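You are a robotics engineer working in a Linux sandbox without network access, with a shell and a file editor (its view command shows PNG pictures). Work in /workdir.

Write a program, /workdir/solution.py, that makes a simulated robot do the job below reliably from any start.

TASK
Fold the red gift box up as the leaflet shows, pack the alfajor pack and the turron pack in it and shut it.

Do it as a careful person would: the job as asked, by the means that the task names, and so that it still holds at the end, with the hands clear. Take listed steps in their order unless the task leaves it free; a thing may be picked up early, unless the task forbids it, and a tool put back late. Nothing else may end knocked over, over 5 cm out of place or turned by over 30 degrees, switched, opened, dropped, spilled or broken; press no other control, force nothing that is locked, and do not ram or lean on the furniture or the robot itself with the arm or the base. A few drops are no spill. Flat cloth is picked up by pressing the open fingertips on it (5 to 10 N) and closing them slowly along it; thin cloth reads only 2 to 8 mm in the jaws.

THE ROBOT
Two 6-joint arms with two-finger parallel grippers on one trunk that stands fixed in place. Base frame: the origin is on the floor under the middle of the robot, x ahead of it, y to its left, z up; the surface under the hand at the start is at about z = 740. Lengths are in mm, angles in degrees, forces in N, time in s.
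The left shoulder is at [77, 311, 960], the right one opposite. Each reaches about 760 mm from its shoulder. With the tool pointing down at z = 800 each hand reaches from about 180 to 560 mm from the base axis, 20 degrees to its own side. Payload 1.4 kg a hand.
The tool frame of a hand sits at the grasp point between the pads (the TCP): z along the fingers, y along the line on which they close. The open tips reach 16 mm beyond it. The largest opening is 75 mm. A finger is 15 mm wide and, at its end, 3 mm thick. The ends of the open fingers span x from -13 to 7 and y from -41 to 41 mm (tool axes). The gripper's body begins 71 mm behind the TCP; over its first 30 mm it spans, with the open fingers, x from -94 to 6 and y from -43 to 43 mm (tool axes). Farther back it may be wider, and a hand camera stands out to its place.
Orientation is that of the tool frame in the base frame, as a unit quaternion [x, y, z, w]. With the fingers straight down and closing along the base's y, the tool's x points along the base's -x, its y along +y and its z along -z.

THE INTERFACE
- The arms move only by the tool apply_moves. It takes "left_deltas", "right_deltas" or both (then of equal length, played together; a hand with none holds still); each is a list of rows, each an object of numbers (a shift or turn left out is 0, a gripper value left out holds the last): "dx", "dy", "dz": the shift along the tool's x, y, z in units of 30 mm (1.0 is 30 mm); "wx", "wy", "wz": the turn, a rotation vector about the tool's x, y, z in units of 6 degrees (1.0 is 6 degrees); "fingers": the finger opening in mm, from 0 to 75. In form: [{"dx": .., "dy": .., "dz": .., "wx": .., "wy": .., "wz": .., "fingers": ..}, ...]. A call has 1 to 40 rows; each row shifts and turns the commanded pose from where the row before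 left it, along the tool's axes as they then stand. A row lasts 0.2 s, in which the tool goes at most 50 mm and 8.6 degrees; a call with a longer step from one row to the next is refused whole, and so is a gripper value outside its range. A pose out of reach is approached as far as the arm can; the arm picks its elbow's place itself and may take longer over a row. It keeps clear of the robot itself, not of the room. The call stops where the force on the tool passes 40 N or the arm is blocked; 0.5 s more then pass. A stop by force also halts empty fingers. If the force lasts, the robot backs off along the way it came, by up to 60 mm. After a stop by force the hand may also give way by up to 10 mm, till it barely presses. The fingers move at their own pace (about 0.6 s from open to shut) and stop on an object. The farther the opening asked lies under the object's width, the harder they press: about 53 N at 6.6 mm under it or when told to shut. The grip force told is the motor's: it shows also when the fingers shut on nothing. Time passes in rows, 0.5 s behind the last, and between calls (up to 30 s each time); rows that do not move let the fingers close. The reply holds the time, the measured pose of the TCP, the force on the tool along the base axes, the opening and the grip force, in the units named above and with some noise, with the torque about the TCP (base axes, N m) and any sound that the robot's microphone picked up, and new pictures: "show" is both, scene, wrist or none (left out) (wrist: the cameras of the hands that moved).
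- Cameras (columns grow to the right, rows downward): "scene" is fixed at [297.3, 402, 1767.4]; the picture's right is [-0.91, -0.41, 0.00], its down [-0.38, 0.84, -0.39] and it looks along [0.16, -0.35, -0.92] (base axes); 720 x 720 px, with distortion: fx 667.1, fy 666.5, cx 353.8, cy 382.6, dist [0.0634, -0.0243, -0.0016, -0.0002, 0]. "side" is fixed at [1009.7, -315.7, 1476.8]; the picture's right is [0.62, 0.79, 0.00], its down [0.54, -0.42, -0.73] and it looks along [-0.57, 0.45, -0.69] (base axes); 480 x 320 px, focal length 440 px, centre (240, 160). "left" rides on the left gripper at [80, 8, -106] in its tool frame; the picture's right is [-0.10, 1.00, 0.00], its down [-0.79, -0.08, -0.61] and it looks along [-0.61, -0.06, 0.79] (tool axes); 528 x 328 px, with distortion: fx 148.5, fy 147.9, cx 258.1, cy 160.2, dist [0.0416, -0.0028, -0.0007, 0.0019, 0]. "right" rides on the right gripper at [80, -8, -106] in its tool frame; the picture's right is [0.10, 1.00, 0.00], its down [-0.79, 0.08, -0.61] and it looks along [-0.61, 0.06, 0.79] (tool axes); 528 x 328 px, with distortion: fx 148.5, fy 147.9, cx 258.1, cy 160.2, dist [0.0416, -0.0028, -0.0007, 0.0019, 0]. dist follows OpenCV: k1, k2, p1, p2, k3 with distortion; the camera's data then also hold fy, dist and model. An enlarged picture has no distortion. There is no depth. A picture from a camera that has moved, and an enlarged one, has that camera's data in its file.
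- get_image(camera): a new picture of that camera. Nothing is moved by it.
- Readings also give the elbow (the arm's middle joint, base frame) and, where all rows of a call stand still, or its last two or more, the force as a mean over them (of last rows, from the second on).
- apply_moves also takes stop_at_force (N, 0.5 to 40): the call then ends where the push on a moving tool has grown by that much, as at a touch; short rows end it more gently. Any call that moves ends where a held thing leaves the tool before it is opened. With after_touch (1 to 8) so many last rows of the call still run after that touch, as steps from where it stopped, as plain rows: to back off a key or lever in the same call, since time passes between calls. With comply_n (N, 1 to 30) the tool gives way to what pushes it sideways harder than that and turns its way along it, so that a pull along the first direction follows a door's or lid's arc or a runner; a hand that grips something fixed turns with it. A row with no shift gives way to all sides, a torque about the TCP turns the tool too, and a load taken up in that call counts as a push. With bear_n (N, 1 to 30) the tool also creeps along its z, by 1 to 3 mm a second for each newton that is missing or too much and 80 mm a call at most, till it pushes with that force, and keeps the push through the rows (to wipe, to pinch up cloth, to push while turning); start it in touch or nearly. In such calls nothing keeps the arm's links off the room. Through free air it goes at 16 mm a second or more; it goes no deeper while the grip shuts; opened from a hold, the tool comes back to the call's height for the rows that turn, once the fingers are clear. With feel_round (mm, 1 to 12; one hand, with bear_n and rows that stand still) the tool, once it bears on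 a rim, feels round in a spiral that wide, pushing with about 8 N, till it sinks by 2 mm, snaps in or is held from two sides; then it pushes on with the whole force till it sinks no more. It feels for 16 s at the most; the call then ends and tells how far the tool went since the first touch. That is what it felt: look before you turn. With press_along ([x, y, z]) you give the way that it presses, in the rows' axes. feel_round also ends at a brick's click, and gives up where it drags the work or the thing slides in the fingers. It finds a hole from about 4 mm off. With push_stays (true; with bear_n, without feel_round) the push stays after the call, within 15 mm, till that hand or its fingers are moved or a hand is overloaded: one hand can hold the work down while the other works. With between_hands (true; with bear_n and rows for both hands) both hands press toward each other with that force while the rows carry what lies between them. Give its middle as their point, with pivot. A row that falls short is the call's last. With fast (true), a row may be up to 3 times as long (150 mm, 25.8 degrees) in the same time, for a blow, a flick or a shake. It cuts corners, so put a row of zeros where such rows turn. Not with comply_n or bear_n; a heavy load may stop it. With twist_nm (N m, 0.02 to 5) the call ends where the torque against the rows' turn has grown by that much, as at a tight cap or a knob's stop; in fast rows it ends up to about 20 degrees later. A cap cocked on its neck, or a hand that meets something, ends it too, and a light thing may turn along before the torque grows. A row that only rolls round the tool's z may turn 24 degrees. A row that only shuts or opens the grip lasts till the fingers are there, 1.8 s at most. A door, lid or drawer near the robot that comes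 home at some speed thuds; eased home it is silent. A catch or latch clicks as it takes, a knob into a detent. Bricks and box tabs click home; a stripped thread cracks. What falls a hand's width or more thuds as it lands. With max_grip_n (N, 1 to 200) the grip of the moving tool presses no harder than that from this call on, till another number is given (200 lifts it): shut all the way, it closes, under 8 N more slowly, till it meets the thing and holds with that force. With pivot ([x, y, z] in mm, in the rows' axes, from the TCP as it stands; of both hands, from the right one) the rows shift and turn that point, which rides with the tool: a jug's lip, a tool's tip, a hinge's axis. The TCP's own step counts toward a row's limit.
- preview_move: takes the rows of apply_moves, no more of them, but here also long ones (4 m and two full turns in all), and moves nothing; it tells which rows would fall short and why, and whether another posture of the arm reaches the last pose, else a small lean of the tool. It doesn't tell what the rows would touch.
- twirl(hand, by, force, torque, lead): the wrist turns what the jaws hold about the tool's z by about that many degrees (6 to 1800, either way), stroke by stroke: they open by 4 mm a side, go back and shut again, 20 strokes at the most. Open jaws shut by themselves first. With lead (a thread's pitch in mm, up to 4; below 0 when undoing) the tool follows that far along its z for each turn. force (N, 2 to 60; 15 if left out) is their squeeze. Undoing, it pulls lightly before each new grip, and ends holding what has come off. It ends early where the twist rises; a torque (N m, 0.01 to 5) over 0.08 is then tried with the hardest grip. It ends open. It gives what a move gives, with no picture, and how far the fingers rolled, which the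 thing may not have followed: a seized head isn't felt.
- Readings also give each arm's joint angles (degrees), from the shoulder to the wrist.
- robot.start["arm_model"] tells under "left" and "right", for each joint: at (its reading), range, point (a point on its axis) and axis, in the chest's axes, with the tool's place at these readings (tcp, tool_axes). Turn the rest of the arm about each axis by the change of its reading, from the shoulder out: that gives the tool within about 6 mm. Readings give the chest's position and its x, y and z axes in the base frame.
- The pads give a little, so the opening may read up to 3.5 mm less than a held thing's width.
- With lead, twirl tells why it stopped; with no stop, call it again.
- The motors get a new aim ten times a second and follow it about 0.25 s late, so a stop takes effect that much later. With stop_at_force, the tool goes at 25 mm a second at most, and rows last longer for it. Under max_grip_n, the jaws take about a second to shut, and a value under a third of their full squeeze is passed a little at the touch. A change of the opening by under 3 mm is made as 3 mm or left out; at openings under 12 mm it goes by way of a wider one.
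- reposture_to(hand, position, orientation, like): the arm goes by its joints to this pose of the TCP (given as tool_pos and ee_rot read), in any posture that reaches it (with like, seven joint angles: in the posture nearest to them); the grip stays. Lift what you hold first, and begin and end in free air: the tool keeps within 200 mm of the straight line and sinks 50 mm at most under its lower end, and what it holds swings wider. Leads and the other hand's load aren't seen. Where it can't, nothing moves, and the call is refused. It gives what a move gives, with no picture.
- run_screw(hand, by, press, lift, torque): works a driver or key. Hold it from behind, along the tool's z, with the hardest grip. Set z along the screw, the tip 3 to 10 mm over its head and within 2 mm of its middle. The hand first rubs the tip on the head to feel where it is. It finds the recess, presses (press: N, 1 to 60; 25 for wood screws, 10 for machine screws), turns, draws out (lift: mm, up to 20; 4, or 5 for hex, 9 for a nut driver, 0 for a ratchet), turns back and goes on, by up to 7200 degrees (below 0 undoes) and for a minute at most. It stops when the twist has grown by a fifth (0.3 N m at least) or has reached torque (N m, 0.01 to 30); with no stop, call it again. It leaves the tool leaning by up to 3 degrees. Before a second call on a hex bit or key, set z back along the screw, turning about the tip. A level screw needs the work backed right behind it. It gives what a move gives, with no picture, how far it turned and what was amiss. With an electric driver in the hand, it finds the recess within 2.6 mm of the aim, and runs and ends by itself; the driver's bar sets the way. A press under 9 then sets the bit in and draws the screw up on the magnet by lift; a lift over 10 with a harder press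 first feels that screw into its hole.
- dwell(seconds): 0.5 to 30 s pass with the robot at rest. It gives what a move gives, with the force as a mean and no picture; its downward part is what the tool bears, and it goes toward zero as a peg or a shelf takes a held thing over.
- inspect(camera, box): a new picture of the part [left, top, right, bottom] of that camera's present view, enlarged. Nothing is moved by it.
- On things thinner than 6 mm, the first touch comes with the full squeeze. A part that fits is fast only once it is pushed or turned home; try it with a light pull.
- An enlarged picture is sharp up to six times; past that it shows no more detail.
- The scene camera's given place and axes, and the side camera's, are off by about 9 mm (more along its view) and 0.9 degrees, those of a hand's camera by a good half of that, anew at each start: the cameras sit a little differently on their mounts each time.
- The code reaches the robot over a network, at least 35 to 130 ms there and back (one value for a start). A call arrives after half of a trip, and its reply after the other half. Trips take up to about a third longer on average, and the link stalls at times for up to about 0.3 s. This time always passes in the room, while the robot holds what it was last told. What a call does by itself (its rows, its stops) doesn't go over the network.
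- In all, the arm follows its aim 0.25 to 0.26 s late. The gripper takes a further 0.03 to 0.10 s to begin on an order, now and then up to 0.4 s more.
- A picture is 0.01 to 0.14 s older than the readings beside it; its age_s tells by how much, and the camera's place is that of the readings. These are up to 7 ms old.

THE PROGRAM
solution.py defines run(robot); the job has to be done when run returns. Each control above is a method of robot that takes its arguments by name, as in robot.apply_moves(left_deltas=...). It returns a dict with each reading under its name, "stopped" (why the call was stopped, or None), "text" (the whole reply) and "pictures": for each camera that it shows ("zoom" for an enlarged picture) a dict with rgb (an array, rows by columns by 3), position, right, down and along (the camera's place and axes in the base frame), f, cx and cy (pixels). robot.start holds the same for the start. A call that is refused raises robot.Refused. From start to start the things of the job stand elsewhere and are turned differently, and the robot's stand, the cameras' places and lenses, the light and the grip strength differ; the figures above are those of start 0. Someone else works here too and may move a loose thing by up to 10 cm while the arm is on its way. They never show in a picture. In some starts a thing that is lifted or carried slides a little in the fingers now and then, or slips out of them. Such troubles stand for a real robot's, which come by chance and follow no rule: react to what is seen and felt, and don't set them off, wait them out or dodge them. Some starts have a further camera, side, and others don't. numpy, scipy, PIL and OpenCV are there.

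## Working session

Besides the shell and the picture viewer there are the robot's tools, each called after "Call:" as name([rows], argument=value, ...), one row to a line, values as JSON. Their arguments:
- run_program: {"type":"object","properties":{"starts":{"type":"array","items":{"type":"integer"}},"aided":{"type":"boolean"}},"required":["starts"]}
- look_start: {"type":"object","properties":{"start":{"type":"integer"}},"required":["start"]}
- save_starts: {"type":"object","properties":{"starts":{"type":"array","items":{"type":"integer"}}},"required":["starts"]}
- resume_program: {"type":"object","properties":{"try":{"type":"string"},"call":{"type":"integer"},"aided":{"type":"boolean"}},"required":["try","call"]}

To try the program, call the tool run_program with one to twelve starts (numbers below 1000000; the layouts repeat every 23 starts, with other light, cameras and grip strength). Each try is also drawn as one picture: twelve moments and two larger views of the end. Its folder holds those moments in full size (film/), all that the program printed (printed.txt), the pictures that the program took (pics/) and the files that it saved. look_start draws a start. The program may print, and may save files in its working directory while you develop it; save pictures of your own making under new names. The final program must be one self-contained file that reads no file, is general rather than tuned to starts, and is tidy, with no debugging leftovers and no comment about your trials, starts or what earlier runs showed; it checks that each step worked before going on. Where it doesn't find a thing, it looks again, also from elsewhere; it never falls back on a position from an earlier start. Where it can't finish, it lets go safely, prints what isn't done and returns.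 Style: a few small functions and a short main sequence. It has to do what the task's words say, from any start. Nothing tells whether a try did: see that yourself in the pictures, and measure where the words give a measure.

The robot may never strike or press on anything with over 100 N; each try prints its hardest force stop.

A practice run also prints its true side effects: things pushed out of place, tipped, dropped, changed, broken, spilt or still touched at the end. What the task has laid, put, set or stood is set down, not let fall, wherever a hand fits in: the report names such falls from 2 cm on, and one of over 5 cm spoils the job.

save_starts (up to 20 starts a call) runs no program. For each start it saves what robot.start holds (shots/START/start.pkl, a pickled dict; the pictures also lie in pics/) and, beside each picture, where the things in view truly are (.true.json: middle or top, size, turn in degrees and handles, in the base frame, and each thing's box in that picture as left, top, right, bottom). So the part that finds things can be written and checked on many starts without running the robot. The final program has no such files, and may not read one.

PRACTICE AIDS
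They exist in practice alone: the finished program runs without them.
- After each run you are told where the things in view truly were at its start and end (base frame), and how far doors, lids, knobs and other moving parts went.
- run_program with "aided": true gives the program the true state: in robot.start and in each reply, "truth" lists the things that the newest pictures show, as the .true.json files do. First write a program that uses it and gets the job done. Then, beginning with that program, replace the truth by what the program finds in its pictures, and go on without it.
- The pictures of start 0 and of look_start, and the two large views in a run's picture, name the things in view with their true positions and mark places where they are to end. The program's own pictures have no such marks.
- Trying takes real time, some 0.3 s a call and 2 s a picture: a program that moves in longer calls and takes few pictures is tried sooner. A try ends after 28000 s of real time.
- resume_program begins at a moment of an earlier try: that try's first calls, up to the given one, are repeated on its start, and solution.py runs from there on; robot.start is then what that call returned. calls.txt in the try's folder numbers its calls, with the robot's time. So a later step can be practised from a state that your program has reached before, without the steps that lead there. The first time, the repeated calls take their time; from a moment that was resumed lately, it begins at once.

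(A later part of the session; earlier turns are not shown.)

```bash
cd /workdir && ls && wc -l src/*.py && cat src/e_fold.py
```

```text
build.py
cal0.pkl
cal13.pkl
cal18.pkl
clear_rows.pkl
clr.py
dev.py
ears.py
ed.py
ends.sh
err.py
exp.py
fake.py
fitclear.py
fitclear2.py
fitk.py
kin.py
lab.py
labelcases.pkl
labelref.pkl
layouts.pkl
lg.sh
lib0.py
load.py
look.py
montage.py
offs.py
ov.sh
packs.pkl
pics
pin.py
pv.py
runs
shots
sides.py
solution.py
src
src_050
src_053
src_055
src_056
src_058
src_058b
src_059
start0
t.py
t1.py
t10.py
t11.py
t12.py
t13.py
t14.py
t15.py
t16.py
t17.py
t18.py
t19.py
t2.py
t20.py
t21.py
t22.py
t23.py
t24.py
t25.py
t26.py
t27.py
t28.py
t29.py
t3.py
t30.py
t31.py
t32.py
t33.py
t34.py
t35.py
t36.py
t37.py
t38.py
t39.py
t4.py
t40.py
t41.py
t42.py
t43.py
t5.py
t50.py
t51.py
t52.py
t53.py
t54.py
t6.py
t60.py
t61.py
t62.py
t63.py
t64.py
t7.py
t70.py
t8.py
t9.py
util.py
v
vis.py
x_pinch.py
zooms.py
  134 src/a_geo.py
  258 src/b_vis.py
  227 src/c_arm.py
  230 src/d_job.py
  431 src/e_fold.py
  146 src/f_pack.py
  135 src/g_lid.py
   58 src/z_main.py
 1619 total


# ---------------------------------------------------------------- bending creases

class Touch(NamedTuple):
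    """A fingertip's place in the plane across a crease: out along the flat panel and up from its underside.

    The fingers point in, slope degrees below the flat panel; aside is how far that fingertip lies outside the tool's axis,
    and shift moves it along the crease.
    """
    out: float
    up: float
    slope: float
    force: tuple = (0, 0)
    fingers: float = 0
    aside: float = 0
    shift: float = 0


def across(job, arm, panel, offset, legs, least=0):
    """Goals for lists of touches, offset along a panel's crease. The hand leans along the crease as little as its reach allows."""
    parent, crease, way, _ = PANELS[panel]
    frame = fold(job.box, job.angles)[parent]
    origin = place(frame, (*crease, 0) + offset * abs(np.cross(Z, way)))
    out, up = frame[:3, :3] @ way, frame[:3, 2]
    side = np.cross(up, out)
    side *= np.sign(side @ (origin - arm.shoulder))
    choices = sorted(product(range(0, 49, 12), range(least, 49, 12)), key=sum)

    def goal(touch, leans):
        lean = np.interp(touch.slope, (20, 50), leans)
        along = -cos(lean) * (cos(touch.slope) * out + sin(touch.slope) * up) + sin(lean) * side
        tip = origin + touch.shift * side + touch.out * out + (touch.up + 6 * sin(lean) * sin(touch.slope)) * up
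        finger = np.sign(np.cross(side, -up) @ out) * touch.aside
        return Goal(tool(tip, along, side, finger), touch.fingers, touch.force[0] * out + touch.force[1] * up, finger)

    return within_reach(arm, ([[goal(touch, leans) for touch in leg] for leg in legs] for leans in choices))


def pushing(angle, radius, slope, force=2):
    """The shut fingertips behind a panel that is bent by this angle."""
    return Touch(radius * cos(angle) + 4 * sin(angle), radius * sin(angle) - 4 * cos(angle) + CARD / 2, slope,
                 (-force * sin(angle), force * cos(angle)))


def hover(job, plan, height=50, eyes=()):
    """Bring the hands over the first goals that plan() gives, and follow the box if it is no longer there."""
    for _ in range(3):
        go(job, {arm: lifted(arm, goal, height) for arm, goal in plan().items()})
        if locate(job, eyes, job.loose) < 15:
            return
    raise Failed("the box does not stay in its place")


def let_go(job, arm, height=90):
    T = arm.true()
    job.rig.move({arm: [Goal(raised(T, 8)), Goal(raised(T, height))]})


def pinch_up(job, panel, offset, length, angle=55):
    """Bend a flat panel open with one hand: a fingertip bears down on the crease, the other grips the edge, and the hand tilts."""
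    rig, arm, width = job.rig, job.rig.left, length + 10

    def tilted(by, fingers=length - 16, force=22):
        return Touch(-2.5, CARD, 87.5 + by, (0, -force - by / 8), fingers, -max(fingers, length - 3) / 2 - 1.2 - 2 * cos(by))

    def plan(tilt):
        return across(job, arm, panel, offset, [
            [tilted(tilt, width)],
            [tilted(tilt + by) for by in (0, 0, 0, 0.7, 1.4, 2.2, 3, 5, 7)],
            [*map(tilted, np.linspace(11, angle, 10))]])

    def pinch(tilt):
        hover(job, lambda: {arm: plan(tilt)[0][0]}, 30, [arm])
        (down,), *bend = plan(tilt)
        held = False
        with suppress(Failed):
            press(job, {arm: down})
            for leg in bend:
                if arm.opening > length - 11:
                    rig.move({arm: leg}, SLOW, holding=False, max_grip_n=11)
            held = arm.opening > length - 11
        T = arm.true(force=arm.force)
        dev.snap(rig, "left")  #D
        dev.log("  pinch", tilt, held)  #D
        rig.move({arm: [Goal(T, width), Goal(raised(T, 20)), Goal(raised(T, 70))]}, max_grip_n=200)
        return held

    if not any(map(pinch, (1, 1.7, 0.3, 1, 1.7, 0.3))):
        raise Failed(f"the {panel} slipped off the fingertip")
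    job.angles[panel] = 26


def crease(job, arm, path, back, seconds=6):
    """Push a panel along the path, give its crease time to set, and ease off along the way back."""
    job.rig.move({arm: path}, 15, holding=arm.opening > 1)
    dev.zoom(job.rig, job.box[:3, 3], 260)  #D
    job.rig.wait(seconds)
    job.rig.move({arm: back})


def loosen_front(job):
    lay_out(job)
    park(job, job.rig.right)
    pinch_up(job, "front", -25, 65)


def loosen_flap(job):
    pinch_up(job, "flap", 0, 57.4)


def raise_back_wall(job):
    """The right hand holds the floor down. The left swings the lid up taut by its flap, then pushes the wall itself over."""
    left, right = job.rig.arms

    def holding():
        return across(job, right, "front", 0, [[Touch(-34, CARD + 2, 46, (0, -16))]])[0][0]

    def by_flap(angle, pull=0, fingers=0, depth=33):
        slope = max(38, angle - 14)
        return Touch(180 * cos(angle) + depth * cos(slope), 180 * sin(angle) + depth * sin(slope) + CARD / 2, slope,
                     (pull * cos(angle), pull * sin(angle)), fingers)

    def plan():
        return across(job, left, "back", 0, [
            [by_flap(0, 0, 44, 70), by_flap(0, 0, 44), by_flap(0)],
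            [by_flap(angle, 4.5) for angle in range(5, 106, 10)],
            [by_flap(90, 2), by_flap(75, 1), by_flap(62), by_flap(62, 0, 40), by_flap(60, 0, 40, 80)]])

    hover(job, lambda: {right: holding(), left: plan()[0][0]})
    press(job, {right: holding()})
    grip, swing, back = plan()
    job.rig.move({left: grip})
    if left.opening < 1:
        raise Failed("the flap is not between the fingers")
    crease(job, left, swing, back, 3)
    arc = [pushing(angle, 55, slope, 3) for angle, slope in ((50, 14), (65, 20), (80, 32), (95, 44), (110, 48), (125, 52), (140, 55))]
    under, push, back = across(job, left, "back", 0, [
        [Touch(215, 165, 35), Touch(150, 85, 15), Touch(60, 40, 14)], arc, arc[-2:2:-1] + [Touch(20, 58, 40), Touch(150, 110, 50)]])
    job.rig.move({left: under})
    crease(job, left, push, back)
    job.angles.update(back=80, flap=0)
    job.loose = ["back"]
    locate(job, [], job.loose)
    let_go(job, right)
    if job.angles["back"] < 60:
        raise Failed("the back wall does not stand")


def raise_front_wall(job):
    left, right = job.rig.arms

    def holding():
        return Goal(resting(job.box @ tool((-25, 21, 0), (sin(18), 0, -cos(18)), X), 0, CARD), 0, -14 * Z)

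    arc = [pushing(angle, 52, 48, 1 + angle / 50) for angle in range(20, 149, 16)]
    above, push, back = across(job, right, "front", -25, [
        [Touch(80, 60, 48)], [Touch(80, 35, 48), Touch(77, 5, 48), Touch(54, 5, 48)] + arc, arc[-3:2:-2] + [Touch(60, 70, 48)]])
    job.rig.move({left: [Goal(job.box @ tool(tip, X - Z, X)) for tip in ((30, 230, 260), (30, 0, 260))]}, FAST)
    job.rig.move({left: [Goal(raised(holding().pose, 30))], right: above}, FAST)
    press(job, {left: holding()})
    crease(job, right, push, back)
    job.angles["front"] = 79
    locate(job, free=["front"])
    if job.angles["front"] < 55:
        raise Failed("the front wall does not stand")
    job.angles["front"] = 79
    let_go(job, left, 200)
    park(job, right)


# ---------------------------------------------------------------- ears and side walls

def outward(arm):
    """The side of the box, along its x, that is this arm's once the lid stands away from the robot."""
    return -arm.side


def by_front_wall(job, course, seconds=0):
    """Grip the front wall with the left hand and take the box along the two lists of poses that course() gives, resting between them."""
    arm = job.rig.left

    def legs(lean):
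        grip = fold(np.eye(4), job.angles)["front"] @ tool((-24, -90, CARD / 2), (sin(lean), cos(lean), 0), X)
        there, back = course()
        end = (there + back)[-1]
        return [[Goal(job.box @ grip @ pose(-55 * Z), 54), Goal(job.box @ grip, 54), Goal(job.box @ grip, 0)],
                [Goal(box @ grip, 0) for box in there],
                [Goal(box @ grip, 0) for box in back]
                + [Goal(end @ grip, 30), Goal(end @ grip @ pose(-52 * Z), 30), Goal(end @ pose(-40 * Y) @ grip @ pose(-68 * Z), 30)]]

    def plan():
        return within_reach(arm, map(legs, (0, 15, 30, 45, -15)))

    hover(job, lambda: {arm: plan()[0][0]}, 0, [arm])
    (grip, there, back), end = plan(), sum(course(), [])[-1]
    job.rig.move({arm: grip})
    if arm.opening < 1:
        raise Failed("the front wall is not between the fingers")
    crease(job, arm, there, back, seconds)
    job.box = end


def sliding(start, target):
    turn = wrap(yaw_of(target) - yaw_of(start))
    return [on_table(*(start + k * (target - start))[:2, 3], yaw_of(start) + k * turn) for k in np.linspace(0, 1, 8)]


def rolling(box, side):
    """Poses that tip the box onto a flat side wall, which bends that wall's crease, and poses that set it back."""
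    poses = [box @ about((side * 93.2, 0, 0), side * angle * Y) for angle in range(0, 61, 10)]
    return poses, poses[::-1]


def station(job, y, room):
    """A place for the box with its lid away from the robot and this much room to the right; moved to the left, it turns to the robot."""
    further = np.clip(job.right + room - y, 0, 125)
    return on_table(min(435, job.far - 215), y + further, further / 14 - 85)


def bring_to(job, target, slack=20):
    """Slide the standing box to the target, unless it is there."""
    def course():
        aside = on_table(job.box[0, 3], target[1, 3], yaw_of(job.box))
        return sliding(job.box, aside)[1::3] + sliding(aside, target)[1::2], []

    locate(job, [], job.loose)
    if not is_near(job.box, target, slack):
        park(job, *job.rig.arms)
        by_front_wall(job, course, 0.5)
        park(job, job.rig.left)


def sweep(job, arm, wall):
    """Goals for a fingertip to push an ear round by its far end and low down, so that its wall stays put, and goals to leave it."""
    s, ear = outward(arm), f"{arm.name} {wall} ear"

    def legs(slopes, skews, level, tilt):
        def behind(angle, out=0, gap=3, force=1):
            frame = fold(job.box, {**job.angles, ear: angle})[ear]
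            tip = place(frame, (s * (np.interp(angle, (10, 50), (138, 134)) + out), np.interp(angle, (70, 135), (level, np.sign(level) * 82)), -gap))
            slope, skew = np.interp(angle, (20, 90), slopes), np.interp(angle, (20, 110), skews)
            along = (-s * cos(slope) * cos(skew), cos(slope) * sin(skew), -sin(slope))
            return Goal(job.box @ tool(place(inv(job.box), tip), along, Z - np.interp(angle, (20, 20 + 180 * tilt), (tilt, 0)) * Y), 0, force * frame[:3, 2])

        return ([behind(0, 20, 17, 0), behind(0, 0, 17, 0), behind(0), *map(behind, np.linspace(12, 135, 10))],
                [behind(105), behind(75, 0, 12, 0), behind(60, 5, 50, 0)])

    if wall == "back":
        return within_reach(arm, (legs((36, 38), (skew, skew), 95, 0.65) for skew in (32, 42)), 6)
    return within_reach(arm, (legs((45, slope), (first, last), -81, 0.35) for last, slope, first in product((10, 20), (45, 56, 66), (10, 20, 30))))


def fold_ears(job, arm, helper):
    """Sweep both ears of the arm's side in, while the helper pins the other side wall to the table."""
    ears = [f"{arm.name} {wall} ear" for wall in ("front", "back")]

    def holding():
        return pressing(helper, place(job.box, (outward(helper) * 194, -5, 0)), -20 * Z, 0, 50)

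    bring_to(job, station(job, 130, 245), 30)
    hover(job, lambda: {arm: sweep(job, arm, "front")[0][0], helper: holding()}, 30, [arm])
    press(job, {helper: holding()})
    for wall, ear in zip(("front", "back"), ears):
        crease(job, arm, *sweep(job, arm, wall), 4)
        job.angles[ear] = 77
    job.angles["front"] = 75
    let_go(job, helper, 60)
    job.rig.move({arm: [Goal(raised(sweep(job, arm, "front")[0][0].pose, 30))]})
    locate(job, [arm], ["back"] + ears)
    let_go(job, arm, 40)
    if min(job.angles[ear] for ear in ears) < 65:
        raise Failed("an ear is not folded in")
    job.angles.update(dict.fromkeys(ears, 77))


def fold_left_ears(job):
    fold_ears(job, job.rig.left, job.rig.right)


def fold_right_ears(job):
    fold_ears(job, job.rig.right, job.rig.left)
    park(job, job.rig.right)


def side_legs(job, arm):
    """Goals to get under a side wall, to push it up and begin to roll it, and to roll its inner wall down inside."""
    def fork(top, roll, reach, force=0):
        """One fingertip behind the outer wall, the other on the inner wall; that and the narrow top are rolled over by these angles."""
        inward = 6.8 * sin(top) + reach * sin(roll) - 1.5 * cos(roll) + 3
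        up = 66.6 + 6.8 * cos(top) + reach * cos(roll) + 1.5 * sin(roll)
        low = min(52, up - 0.5)
        span = np.hypot(inward, up - low)
        return Touch(3, low, np.degrees(np.arctan2(inward, up - low)), (0, -force), span, span / 2, np.interp(roll, (30, 90), (0, 32)))

    if job.angles[arm.name + " outer"] < 22:
        raise Failed(f"the {arm.name} side wall does not stand off the table")
    return across(job, arm, arm.name + " outer", -8, [
        [Touch(148, 40, 35), Touch(135, 33, 35), Touch(102, 34, 33)],
        [Touch(80, 41, 28), Touch(62, 45, 25), pushing(48, 64, 22), pushing(62, 60, 18), pushing(74, 56, 14), pushing(86, 52, 10, 1),
         Touch(3, 52, 10, (0, 0), 36, 18), *(fork(roll / 2, roll, 57 - roll / 4, 4 * sin(roll) ** 2) for roll in range(15, 91, 15))],
        [fork(70, 90, 22, 4), fork(90, 100, 13, 4), fork(105, 118, 13, 5), fork(105, 138, 20, 4), fork(100, 152, 34, 3), fork(95, 156, 54, 3),
         fork(90, 180, 50)]], 48)


def ear_legs(job):
    """Goals for the left hand to come in over its ears, and to draw each long wall upright with a finger's edge on that ear's top corner."""
    def legs(skew):
        def on_ear(wall, angle, lift=0, force=0):
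            side = PANELS[wall][2][1]
            corner = -94, side * (43 + 60.7 * cos(angle) - 30.3 * sin(angle)), CARD / 2 + 60.7 * sin(angle) + 30.3 * cos(angle) + lift
            return Goal(job.box @ tool(corner, (cos(41), skew, -sin(41)), -Z) @ pose((40, 0, 39)), 20, -force * Z)

        def draw(wall):
            start = min(job.angles[wall], 83)
            return [on_ear(wall, start, 14), on_ear(wall, start), *(on_ear(wall, angle, 0, 10) for angle in np.linspace(start, 96, 8))]

        above = [Goal(job.box @ tool((-115, -20, 170), (cos(45), skew, -sin(45)), bulge), 20) for bulge in (Z, -Z)]
        return above + [on_ear("front", 80, 25)], draw("front"), draw("back")

    return dict(zip(("over", "front", "back"), within_reach(job.rig.left, map(legs, (0.1, 0.2, 0, 0.3, -0.1)), 6)))


def draw_upright(job, *walls):
    """From over the ears, draw these long walls upright; the hand keeps hold of the last."""
    arm = job.rig.left
    for wall in walls:
        job.rig.move({arm: [Goal(raised(arm.true(), 12)), *ear_legs(job)[wall]]}, 12, holding=False)
        dev.snap(job.rig, "left")  #D
        if arm.force[2] < 4:
            raise Failed(f"the finger missed the {wall} wall's ear")
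        job.angles[wall] = 83


def leave_ears(job):
    let_go(job, job.rig.left, 25)
    job.rig.move({job.rig.left: ear_legs(job)["over"][1::-1]}, FAST)


def lock_side(job, arm, roll_in, tabs, walls=()):
    """Roll the inner wall in and squeeze it flat; then ease the grip and press on its top with the palm till so many tabs have clicked in all.

    The ears of these walls would jam under the top if they were not drawn upright once more.
    """
    rig = job.rig

    def astride(height, fingers=None, force=0):
        return Goal(job.box @ tool((outward(arm) * 89.8, 24, height), (0, sin(48), -cos(48)), Y), fingers, -force * Z)

    rig.move({arm: roll_in[:-1]}, SLOW, holding=False, max_grip_n=25)
    dev.snap(rig, "left")  #D
    for again, slack in enumerate((1.4, 1, 1.8)):
        if rig.clicks >= tabs:
            break
        with suppress(Failed):
            rig.move({arm: [astride(21, 0)] * 4}, SLOW, holding=False, max_grip_n=200)
            dev.snap(rig, "left")  #D
            rig.move({arm: [astride(21, arm.opening + slack)] * 3}, SLOW, holding=False)
            draw_upright(job, *walls[:again + 1])
            for force in range(3, 40, 3):
                if rig.clicks < tabs and arm.force[2] < 28:
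                    rig.move({arm: [astride(max(15, 21 - force / 2), None, force)]}, SLOW, holding=False)
                    dev.snap(rig, "left")  #D
    rig.move({arm: [astride(21), astride(21, 30), astride(21, 30), astride(100, 30)]}, holding=False)
    dev.snap(rig, "left")  #D
    if rig.clicks < tabs:
        raise Failed("the tabs did not click home")
    job.angles.update({f"{arm.name} {part}": 90 for part in ("outer", "top", "inner", "front ear", "back ear")}, back=89, front=89)


def loosen_side(job, arm, target):
    """Take the box to the target and tip it onto the arm's side wall, so that this stands off the table."""
    def course():
        over, back = rolling(target, outward(arm))
        return sliding(job.box, target)[1::2] + over, back

    wall = arm.name + " outer"
    if job.angles.get(wall, 0) > 22:
        bring_to(job, target)
    else:
        by_front_wall(job, course, 3)
        job.angles[wall] = 29
    job.loose = sorted({*job.loose, wall})


def close_right_side(job):
    """The inner wall only clears the ears while the long walls stand upright, which the left hand sees to."""
    rig = job.rig
    left, right = rig.arms

    def holding(back=0):
        return Goal(resting(job.box @ tool((-20, 0, 0), (sin(36), 0, -cos(36)), X), 0, CARD) @ pose(-back * Z), 0, -14 * Z * (not back))

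    bring_to(job, station(job, 130, 245), 30)
    rig.move({left: ear_legs(job)["over"]}, FAST)
    draw_upright(job, "back")
    leave_ears(job)
    loosen_side(job, right, station(job, 130, 245))
    hover(job, lambda: {right: side_legs(job, right)[0][0], left: holding(80)}, 10, [right])
    under, over, roll_in = side_legs(job, right)
    rig.move({right: under})
    press(job, {left: holding()})
    rig.move({right: over}, 12, holding=False)
    dev.zoom(job.rig, job.box[:3, 3], 200)  #D
    rig.move({left: [Goal(raised(holding(back).pose, 6)) for back in (1, 90)]})
    rig.move({left: ear_legs(job)["over"]}, FAST)
    draw_upright(job, "front", "back")
    lock_side(job, right, roll_in, 2, ("front", "back"))
    job.loose = []
    leave_ears(job)
    park(job, right)


def close_left_side(job):
    """The right hand holds the box by the side that is done."""
    rig = job.rig
    left, right = rig.arms

    def on_wall(height, fingers, force=0):
        return Goal(job.box @ tool((89.8, -12, height), (0, sin(33), -cos(33)), Y), fingers, -force * Z)

    job.angles.update({"left front ear": 85, "left back ear": 85})
    loosen_side(job, left, station(job, 65, 115))
    hover(job, lambda: {left: side_legs(job, left)[0][0], right: on_wall(80, 40)}, 10, rig.arms)
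    under, over, roll_in = side_legs(job, left)
    rig.move({left: under, right: [on_wall(80, 40), on_wall(44, 40), on_wall(44, 0), on_wall(44, 0, 8)]})
    rig.move({left: over}, 12, holding=False)
    lock_side(job, left, roll_in, 4)
    rig.move({right: [on_wall(44, 36), on_wall(130, 36)]})
    park(job, *rig.arms)
    job.loose = ["lid"]
```

```bash
cd /workdir && cat src/c_arm.py src/z_main.py && cat build.py dev.py
```

```text
# ---------------------------------------------------------------- the arms

LINKS = np.array([(20, 0, 0), (0, 0, 264), (-60, 0, 245), (0, 0, 74), (0, 0, 0), (44, 0, 166.3)])
AXES = np.array([Z, Y, Y, Y, X, Z])
LIMITS = np.array([(-148, -88, 30, -88, -88, -118), (148, 118, 175, 88, 88, 118)])
SPRINGS = np.array([235, 265, 235, 18.5, 18.5, 18.5]) * 1e3  # N mm per radian
UNREAD_SPRINGS = np.repeat([1100e3, 250e3], 3)  # the part of that give which the readings do not show
ERROR_SIZES = np.repeat([3, 3, 20, 2, 6, 1], 3)  # of the joints' zeros, the shoulder's pose and the camera's mount
BODY = [*product((-95, -44, 7), (-47, 0, 47), [-60]), *product([101], (-21, 21), (-106, -134))]  # the gripper's outermost points
HAND = BODY + [*product((-74, -14, 45), [0], [-120]), (-44, 0, -166), *product([0], (-30, 0, 30), (16, -20)), *product([-45], (-40, 40), [-30])]
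SLOW, STEADY, FAST = 6, 25, 100  # mm a row


class Goal(NamedTuple):
    """A true pose of the tool, the fingers' opening, and the force that the tips are to put on something at this y of the tool."""
    pose: np.ndarray
    fingers: float = None
    force: np.ndarray = np.zeros(3)
    finger: float = 0


def tool(tip, along, bulge, finger=0):
    """The tool with its tip at a point; finger is the y of that point on the tool, bulge the way its body stands out."""
    z = unit(along)
    y = unit(np.cross(bulge, z))
    T = pose(tip)
    T[:3, :3] = np.c_[np.cross(y, z), y, z]
    return T @ pose((-1, -finger, -16))


def tip_height(T, opening):
    corners = [(x, y * (opening / 2 + 2.5), 16) for x in (-5, 7) for y in (-1, 1)]
    return place(T, corners)[:, 2].min() - TABLE


def resting(T, opening, height):
    """The pose shifted so that the lowest corner of the fingertips is this high above the table."""
    return pose((height - tip_height(T, opening)) * Z) @ T


def raised(T, by):
    return pose(by * Z) @ T


class Arm:
    """An arm's kinematics, with the errors by which its true poses differ from the ones it reads."""

    def __init__(self, name, side):
        self.name, self.side = name, side
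        self.shoulder = np.array([60, 300 * side, 960])
        self.errors = np.zeros(18)
        self.drop = self.rests = 0
        self.command = self.read = self.force = self.opening = None

    def take(self, reading):
        self.read = pose(reading[self.name + "_tool_pos"])
        self.read[:3, :3] = Rotation.from_quat(reading[self.name + "_ee_rot"]).as_matrix()
        self.force = np.array(reading[self.name + "_contact_force"])
        self.opening = reading[self.name + "_gripper_width"]

    def rest(self):
        """In free air the arm rests about where it was sent, so the mean of such readings tells what it holds for its command."""
        self.rests += 1
        self.command = self.command @ pose(*np.divide(step(self.command, self.read), min(self.rests, 8)))

    def chain(self, joints):
        """The frames of the six joints and of the tool."""
        frames = [pose(self.shoulder)]
        for angle, axis, link in zip(joints, AXES, LINKS):
            frames.append(frames[-1] @ pose(turn=angle * axis) @ pose(link))
        return frames

    def joints(self, T):
        """The joint angles that give this pose; not numbers if it is out of reach."""
        wrist = place(T, -LINKS[5]) - self.shoulder
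        bearing = np.degrees(np.arctan2(wrist[1], wrist[0]))
        pitch, roll, spin = Rotation.from_matrix((pose(turn=-bearing * Z) @ T)[:3, :3]).as_euler("YXZ", degrees=True)
        pitch = (pitch + 30) % 360 - 30
        out, up = np.hypot(*wrist[:2]) - 20 - 74 * sin(pitch), wrist[2] - 74 * cos(pitch)
        upper, fore = np.linalg.norm(LINKS[1:3], axis=1)
        bend = (out ** 2 + up ** 2 - upper ** 2 - fore ** 2) / (2 * upper * fore)
        bend = np.arccos(bend) if abs(bend) < 1 else np.nan
        lift = np.degrees(np.arctan2(out, up) - np.arctan2(fore * np.sin(bend), upper + fore * np.cos(bend)))
        elbow = np.degrees(bend + np.arctan2(60, 245))
        return np.array([bearing, lift, elbow, pitch - lift - elbow, roll, spin])

    def base(self):
        return pose(self.errors[6:9] - self.drop * Z) @ about(self.shoulder, self.errors[9:12])

    def give(self, joints, force, springs, finger=0):
        """How far the soft joints give to a force on the fingertips."""
        *frames, end = self.chain(joints)
        levers = [np.cross(F[:3, :3] @ axis, place(end, (0, finger, 16)) - F[:3, 3]) for F, axis in zip(frames, AXES)]
        return np.degrees(np.array(levers) @ force / springs)

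    def placed(self, joints):
        """The tool's true pose at these readings of the joints."""
        return self.base() @ self.chain(joints + self.errors[:6])[-1]

    def true(self, read=None, force=np.zeros(3)):
        joints = self.joints(self.read if read is None else read)
        return self.placed(joints + self.give(joints, force, UNREAD_SPRINGS))

    def aim(self, goal):
        """The joint angles to ask for, with the lead that the goal's force needs."""
        joints = self.joints(inv(self.base()) @ goal.pose)
        return joints if np.isnan(joints).any() else joints - self.errors[:6] + self.give(joints, goal.force, SPRINGS, goal.finger)

    def room(self, goal):
        """The degrees that the joints have left, or the millimetres that the hand has, at this goal or the worst of these goals."""
        if not isinstance(goal, Goal):
            return min(map(self.room, goal))
        joints = self.aim(goal)
        clear = place(goal.pose, BODY)[:, 2].min() - TABLE + 4
        return np.nan_to_num(np.min([*joints - LIMITS[0], *LIMITS[1] - joints, clear]), nan=-90)

    def reach(self, goal):
        """The joint angles for a goal. Just outside the arm's range the fingertips keep their place, and the hand turns as it must."""
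        def miss(joints):
            shift, turn = step(goal.pose @ pose(16 * Z), self.placed(joints - self.give(joints, goal.force, SPRINGS, goal.finger)) @ pose(16 * Z))
            return np.r_[shift, turn / 4]

        if self.room(goal) > 0:
            return self.aim(goal)
        fit = least_squares(miss, np.nan_to_num(self.aim(goal), nan=45).clip(*LIMITS), bounds=LIMITS)
        dev.log("  stretched", self.name, fit.x, fit.fun * (1, 1, 1, 4, 4, 4))  #D
        if abs(fit.fun).max() > 3 or place(goal.pose, BODY)[:, 2].min() < TABLE - 4:
            raise Failed(f"the {self.name} hand cannot reach {goal.pose[:3, 3].round()}")
        return fit.x

    def rows(self, goal, count):
        """Rows that take the command to the goal, by the joints."""
        poses = [self.chain(q)[-1] for q in np.linspace(self.joints(self.command), self.reach(goal), count + 1)]
        steps = [step(A, B) for A, B in zip(poses, poses[1:])]
        fingers = {} if goal.fingers is None else {"fingers": float(goal.fingers)}
        return [dict(zip(("dx", "dy", "dz", "wx", "wy", "wz"), np.r_[shift / 30, turn / 6].tolist()), **fingers)
                for shift, turn in steps], poses[-1]

    def row_count(self, goal, pace):
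        rows, _ = self.rows(goal, 4)
        sizes = np.linalg.norm(np.array([list(row.values())[:6] for row in rows]).reshape(-1, 2, 3), axis=2) * (30, 6)
        return max(1, int(np.ceil(4 * (sizes / (pace, np.interp(pace, (SLOW, STEADY, FAST), (4, 7, 20)))).max() - 0.01)))

    def parked(self, eye):
        """A pose at the robot's side, in which the hand does not hide the middle of the table from a camera at eye."""
        def aside(goal):
            rays = place(goal.pose, HAND) - eye
            return np.linalg.norm(eye + rays * (TABLE - eye[2]) / rays[:, 2:] - (430, 130, TABLE), axis=1).min()

        ways = [np.array([cos(bearing), self.side * sin(bearing), 0]) for bearing in (47, 70, 95)]
        return first_good((Goal(tool(self.shoulder + 250 * way, -Z, way)) for way in ways), aside, 280)


class Rig:
    """Both arms and the cameras."""

    def __init__(self, robot):
        self.robot = robot
        self.troubles = Failed, robot.Refused
        self.arms = self.left, self.right = Arm("left", 1), Arm("right", -1)
        self.scene_pose = None
        self.clicks = 0
        self.take(robot.start, rebase=True)

    def take(self, reading, rebase=False):
        self.clicks += reading["text"].count("click")
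        for arm in self.arms:
            arm.take(reading)
            if rebase:
                arm.command, arm.rests = arm.read, 0

    def move(self, paths, pace=STEADY, holding=True, **options):
        """Take the arms through their goals, in step with each other.

        A move that is cut short has failed, unless the hands hold nothing and only let card slip from between the fingers.
        """
        rows, legs_done = {arm: [] for arm in paths}, []
        for done, goals in enumerate(zip_longest(*paths.values())):
            legs = [(arm, goal) for arm, goal in zip(paths, goals) if goal]
            count = max(arm.row_count(goal, pace) for arm, goal in legs)
            legs_done += [done] * count
            for arm, goal in legs:
                more, arm.command = arm.rows(goal, count)
                rows[arm] += more
        total = len(legs_done)
        for first in range(0, total, 40):
            deltas = {arm.name + "_deltas": (rows[arm] + [{"dx": 0}] * total)[first:min(first + 40, total)] for arm in paths}
            reply = self.robot.apply_moves(**deltas, fast=pace > STEADY, **options)
            short = reply["stopped"] or "short by" in reply["text"] and "a pose was out of reach"
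            self.take(reply, rebase=short)
            dev.moved(self, paths, reply)  #D
            slipped = re.search(r"row (\d+).*held thing left", short or "")
            if slipped and not holding:
                done = legs_done[min(total, first + int(slipped[1])) - 1]
                return self.move({arm: path[done:] or path[-1:] for arm, path in paths.items()}, pace, holding, **options)
            if short:
                raise Failed("a move was cut short: " + short)
        if pace == FAST:
            for arm in paths:
                arm.rest()

    def wait(self, seconds):
        self.take(self.robot.dwell(seconds=seconds))

    def picture(self, camera):
        """A view with the pose that the robot states for it."""
        reply = self.robot.get_image(camera=camera)
        dev.saw(reply)  #D
        return View(reply["pictures"][camera])

    def scene_view(self):
        view = self.picture("scene")
        view.pose = self.scene_pose
        for arm in self.arms:
            view.overlook(np.array(arm.chain(arm.joints(arm.read)))[:, :3, 3], 70)
        return view

    def hand_view(self, arm):
        view = self.picture(arm.name)
        view.pose = camera_pose(arm, arm.read, view.pose)
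        return view


def camera_pose(arm, read, stated):
    return arm.true(read) @ inv(read) @ stated @ pose(arm.errors[12:15], arm.errors[15:])


# ---------------------------------------------------------------- the job

def clear_hands(job):
    """Open the hands, draw them back along their fingers and park them, as far as each of these can be done."""
    rig = job.rig
    with suppress(*rig.troubles):
        rig.move({arm: [Goal(arm.true(), min(75, arm.opening + 15))] for arm in rig.arms}, holding=False, max_grip_n=200)
    for arm in rig.arms:
        with suppress(*rig.troubles):
            rig.move({arm: within_reach(arm, [[Goal(arm.true() @ pose(-back * Z))] for back in (60, 30, 0)], 1)}, holding=False)
        with suppress(*rig.troubles):
            park(job, arm)


def attempt(job, action, tries=4):
    """Do a step, and begin it anew if it goes wrong. Returns what went wrong last, if it never worked."""
    for again in range(tries):
        try:
            if again and job.box is not None:
                locate(job, [], job.loose)
            return action(job)
        except job.rig.troubles as trouble:
            dev.log("FAILED", action.__name__, trouble)  #D
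            reason = str(trouble)
            if action.__name__ not in dev.retry: return reason  #D
            clear_hands(job)
    return reason


def run(robot):
    robot = dev.wrap(robot)  #D
    job = Job(robot)
    steps = [("finding the box", survey),
             ("calibrating the arms", learn_arms),
             ("loosening the front wall", loosen_front),
             ("loosening the tuck flap", loosen_flap),
             ("raising the back wall", raise_back_wall),
             ("raising the front wall", raise_front_wall),
             ("folding the left ears", fold_left_ears),
             ("folding the right ears", fold_right_ears),
             ("closing the right side", close_right_side),
             ("closing the left side", close_left_side),
             ("packing the alfajor", pack_alfajor),
             ("packing the turron", pack_turron),
             ("folding the tuck flap", fold_flap),
             ("folding the wings", fold_wings),
             ("leading the wings in", lead_wings_in),
             ("shutting the lid", shut_lid)]
    steps = dev.begin(job, [(f.__name__, f) for _, f in steps])  #D
    for done, (name, action) in enumerate(steps):
        dev.save(name, job)  #D
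        trouble = attempt(job, action)
        if trouble:
            print(f"Stopped while {name}: {trouble}. Not done: {', '.join(name for name, _ in steps[done:])}.")
            return
    dev.save("end", job)  #D
"""build.py [final] [last=<step name>] [state.pkl ...]"""
import sys,glob
args=sys.argv[1:]
src=''.join(open(f).read() for f in sorted(glob.glob('src/*.py')))
if 'final' in args:
    out=''.join(l for l in src.splitlines(True) if not l.rstrip().endswith('#D'))
else:
    last=next((a[5:] for a in args if a.startswith('last=')),None)
    states=[open(a,'rb').read() for a in args if a.endswith('.pkl')]
    retry=next((a[6:] for a in args if a.startswith('retry=')),'loosen_front loosen_flap')
    if retry=='all': retry=' '.join(l[4:].split('(')[0] for l in src.splitlines() if l.startswith('def '))
    first=next((a[6:] for a in args if a.startswith('first=')),None)
    drop=next((eval(a[5:]) for a in args if a.startswith('drop=')),None)
    out=f'DROP={drop!r}\nFIRST={first!r}\n'+f'RETRY={retry!r}\nLAST={last!r}\nSTATES={states!r}\n'+open('dev.py').read()+src
open('solution.py','w').write(out); compile(out,'solution.py','exec'); print(len(out.splitlines()),'lines')
# dev-only helper, pasted in front of the program by build.py
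import json as _json, pickle as _pickle, time as _time, numpy as _np
_np.set_printoptions(precision=1,suppress=True,linewidth=220)
def short(k): return k.replace(' wall','').replace('wall ','').replace('left ','L').replace('right ','R').replace('front ear','Fe').replace('back ear','Be').replace('lid wing','wing').replace('tuck ','')
class Dev:
    def __init__(s):
        s.f=open('log.txt','w'); s.calls=0; s.truth={}; s.clock=0; s.n=0; s.retry=RETRY; s.left={}; s.step=''
    def log(s,*a): print(f'[{s.calls} {s.clock:.0f}s]',*a,file=s.f,flush=True)
    def wrap(s,robot):
        class W:
            start=robot.start; Refused=robot.Refused
            def __getattr__(w,n):
                def f(**kw):
                    cut=s.cut(kw) if DROP and n=='apply_moves' else None
                    r=getattr(robot,n)(**kw)
                    if cut: r=dict(r,stopped=f'stopped in row {cut}: the held thing left the tool (FORCED)'); s.log('!! forced drop',s.step,cut)
                    pass; s.calls+=1; s.clock=r.get('clock',s.clock)
                    for t in r.get('truth') or []: s.truth[t['name'].replace('red gift box ','')]=dict(t,call=s.calls)
                    for l in r['text'].split('\n'):
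                        if any(k in l for k in('short','stopped','sound','click','heard','thud')): s.log('!!',l[:230])
                    return r
                return f
        return W()
    def cut(s,kw):
        if not s.step.startswith('pack') or 'right_deltas' not in kw: return
        rows=kw['right_deltas']
        if s.step not in s.left: s.left[s.step]=int(_np.random.default_rng(int(s.clock*1000)).integers(*DROP))
        import inspect
        if s.left[s.step]<0 or inspect.stack()[3].function!='put_pack' or 'max_grip_n' in kw: return
        k=s.left[s.step]; s.left[s.step]-=len(rows)
        if k<len(rows):
            kw['right_deltas']=rows[:k+1]+[dict(rows[min(k+1,len(rows)-1)],fingers=56.),dict(dx=0,fingers=56.)]; return k+1
    def moved(s,rig,paths,reply):
        for arm in paths:
            T=arm.true(force=arm.force); g=paths[arm][-1].pose
            s.log('   ',arm.name[0].upper(),'tip',place(T,(1,0,16)),'off',place(T,(1,0,16))-place(g,(1,0,16)),'F',arm.force,'w',arm.opening,'g',round(reply[arm.name+'_grasp_force']))
    def saw(s,reply):
        T={k:t for k,t in s.truth.items() if t['call']==s.calls}
        if T and any(abs(t.get('now',0))>0.9 for t in T.values()):
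            b=T.get('red gift box')
            s.log('    truth',(b['centre'],b['yaw'],b['tilt']) if b else '',' '.join(f"{short(k)}={t['now']:.0f}" for k,t in sorted(T.items()) if abs(t.get('now',0))>1.9))
    def packs(s):
        for k,t in s.truth.items():
            if ('alfajor' in k or 'turron' in k) and t['call']==s.calls: s.log('    truth',k,t.get('centre') or t.get('top'),t.get('yaw'),t.get('tilt'))
    def keep(s,job,cam,v,free):
        d={k:x for k,x in vars(v).items() if k not in('rgb','red','warm','card')}
        _pickle.dump(dict(view=d,jpg=cv2.imencode('.jpg',v.rgb[...,::-1].astype('uint8'),[cv2.IMWRITE_JPEG_QUALITY,97,cv2.IMWRITE_JPEG_SAMPLING_FACTOR,0x111111])[1],box=job.box,angles=job.angles,free=list(free),reads=[a.read for a in job.rig.arms],tools=[a.true() for a in job.rig.arms],truth=s.truth,step=s.step),open(f'look_{s.calls:03d}_{cam}.pkl','wb'))
    def snap(s,rig,*cams):
        for c in cams: s.saw(rig.robot.get_image(camera=c))
    def zoom(s,rig,point,mm=160,cam='scene'):
        if cam not in rig.robot.start['pictures'] and cam not in s.cams: return
        v=s.cams[cam]; u,w=v.project(point); h=v.focal[0]*mm/_np.linalg.norm(point-v.pose[:3,3]); H,W=v.red.shape
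        s.saw(rig.robot.inspect(camera=cam,box=[int(max(0,u-h)),int(max(0,w-h)),int(min(W,u+h)),int(min(H,w+h))]))
    def save(s,name,job):
        rig=job.rig; s.step=name
        st=dict(calls=s.calls,name=name,clicks=rig.clicks,scene=rig.scene_pose,arms=[{k:v for k,v in vars(a).items()} for a in rig.arms],job={k:v for k,v in vars(job).items() if k!='rig'},
                cams={k:{a:b for a,b in vars(v).items() if a not in('rgb','red','warm','card')}|{'shape':v.red.shape} for k,v in s.cams.items()})
        _pickle.dump(st,open(f'state_{name}.pkl','wb')); s.log('=== state before',name,'call',s.calls)
    def begin(s,job,steps):
        rig=job.rig; r=rig.robot.start
        s.cams={k:View(p) for k,p in (r.get('pictures') or {}).items() if k in('scene','side')}
        first=0
        if r['clock']>1:
            key=_np.r_[r['left_tool_pos'],r['right_tool_pos']]
            st=min((_pickle.loads(b) for b in STATES),key=lambda t:_np.linalg.norm(_np.r_[t['arms'][0]['read'][:3,3],t['arms'][1]['read'][:3,3]]-key))
            rig.scene_pose=st['scene']; rig.clicks=st.get('clicks',2*(st['name']=='close_left_side')); s.calls=st['calls']
            for a,d in zip(rig.arms,st['arms']):
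                vars(a).update(d)
                if 'drops' in d: a.drop=_np.median(a.__dict__.pop('drops') or [0])
            vars(job).update(st['job']); first=[n for n,_ in steps].index(FIRST or st['name'])
            for k,d in st['cams'].items():
                v=View.__new__(View); vars(v).update(d); v.red=_np.zeros(d['shape']); s.cams[k]=v
        last=[n for n,_ in steps].index(LAST)+1 if LAST else len(steps)
        return steps[first:last]
dev=Dev()
```

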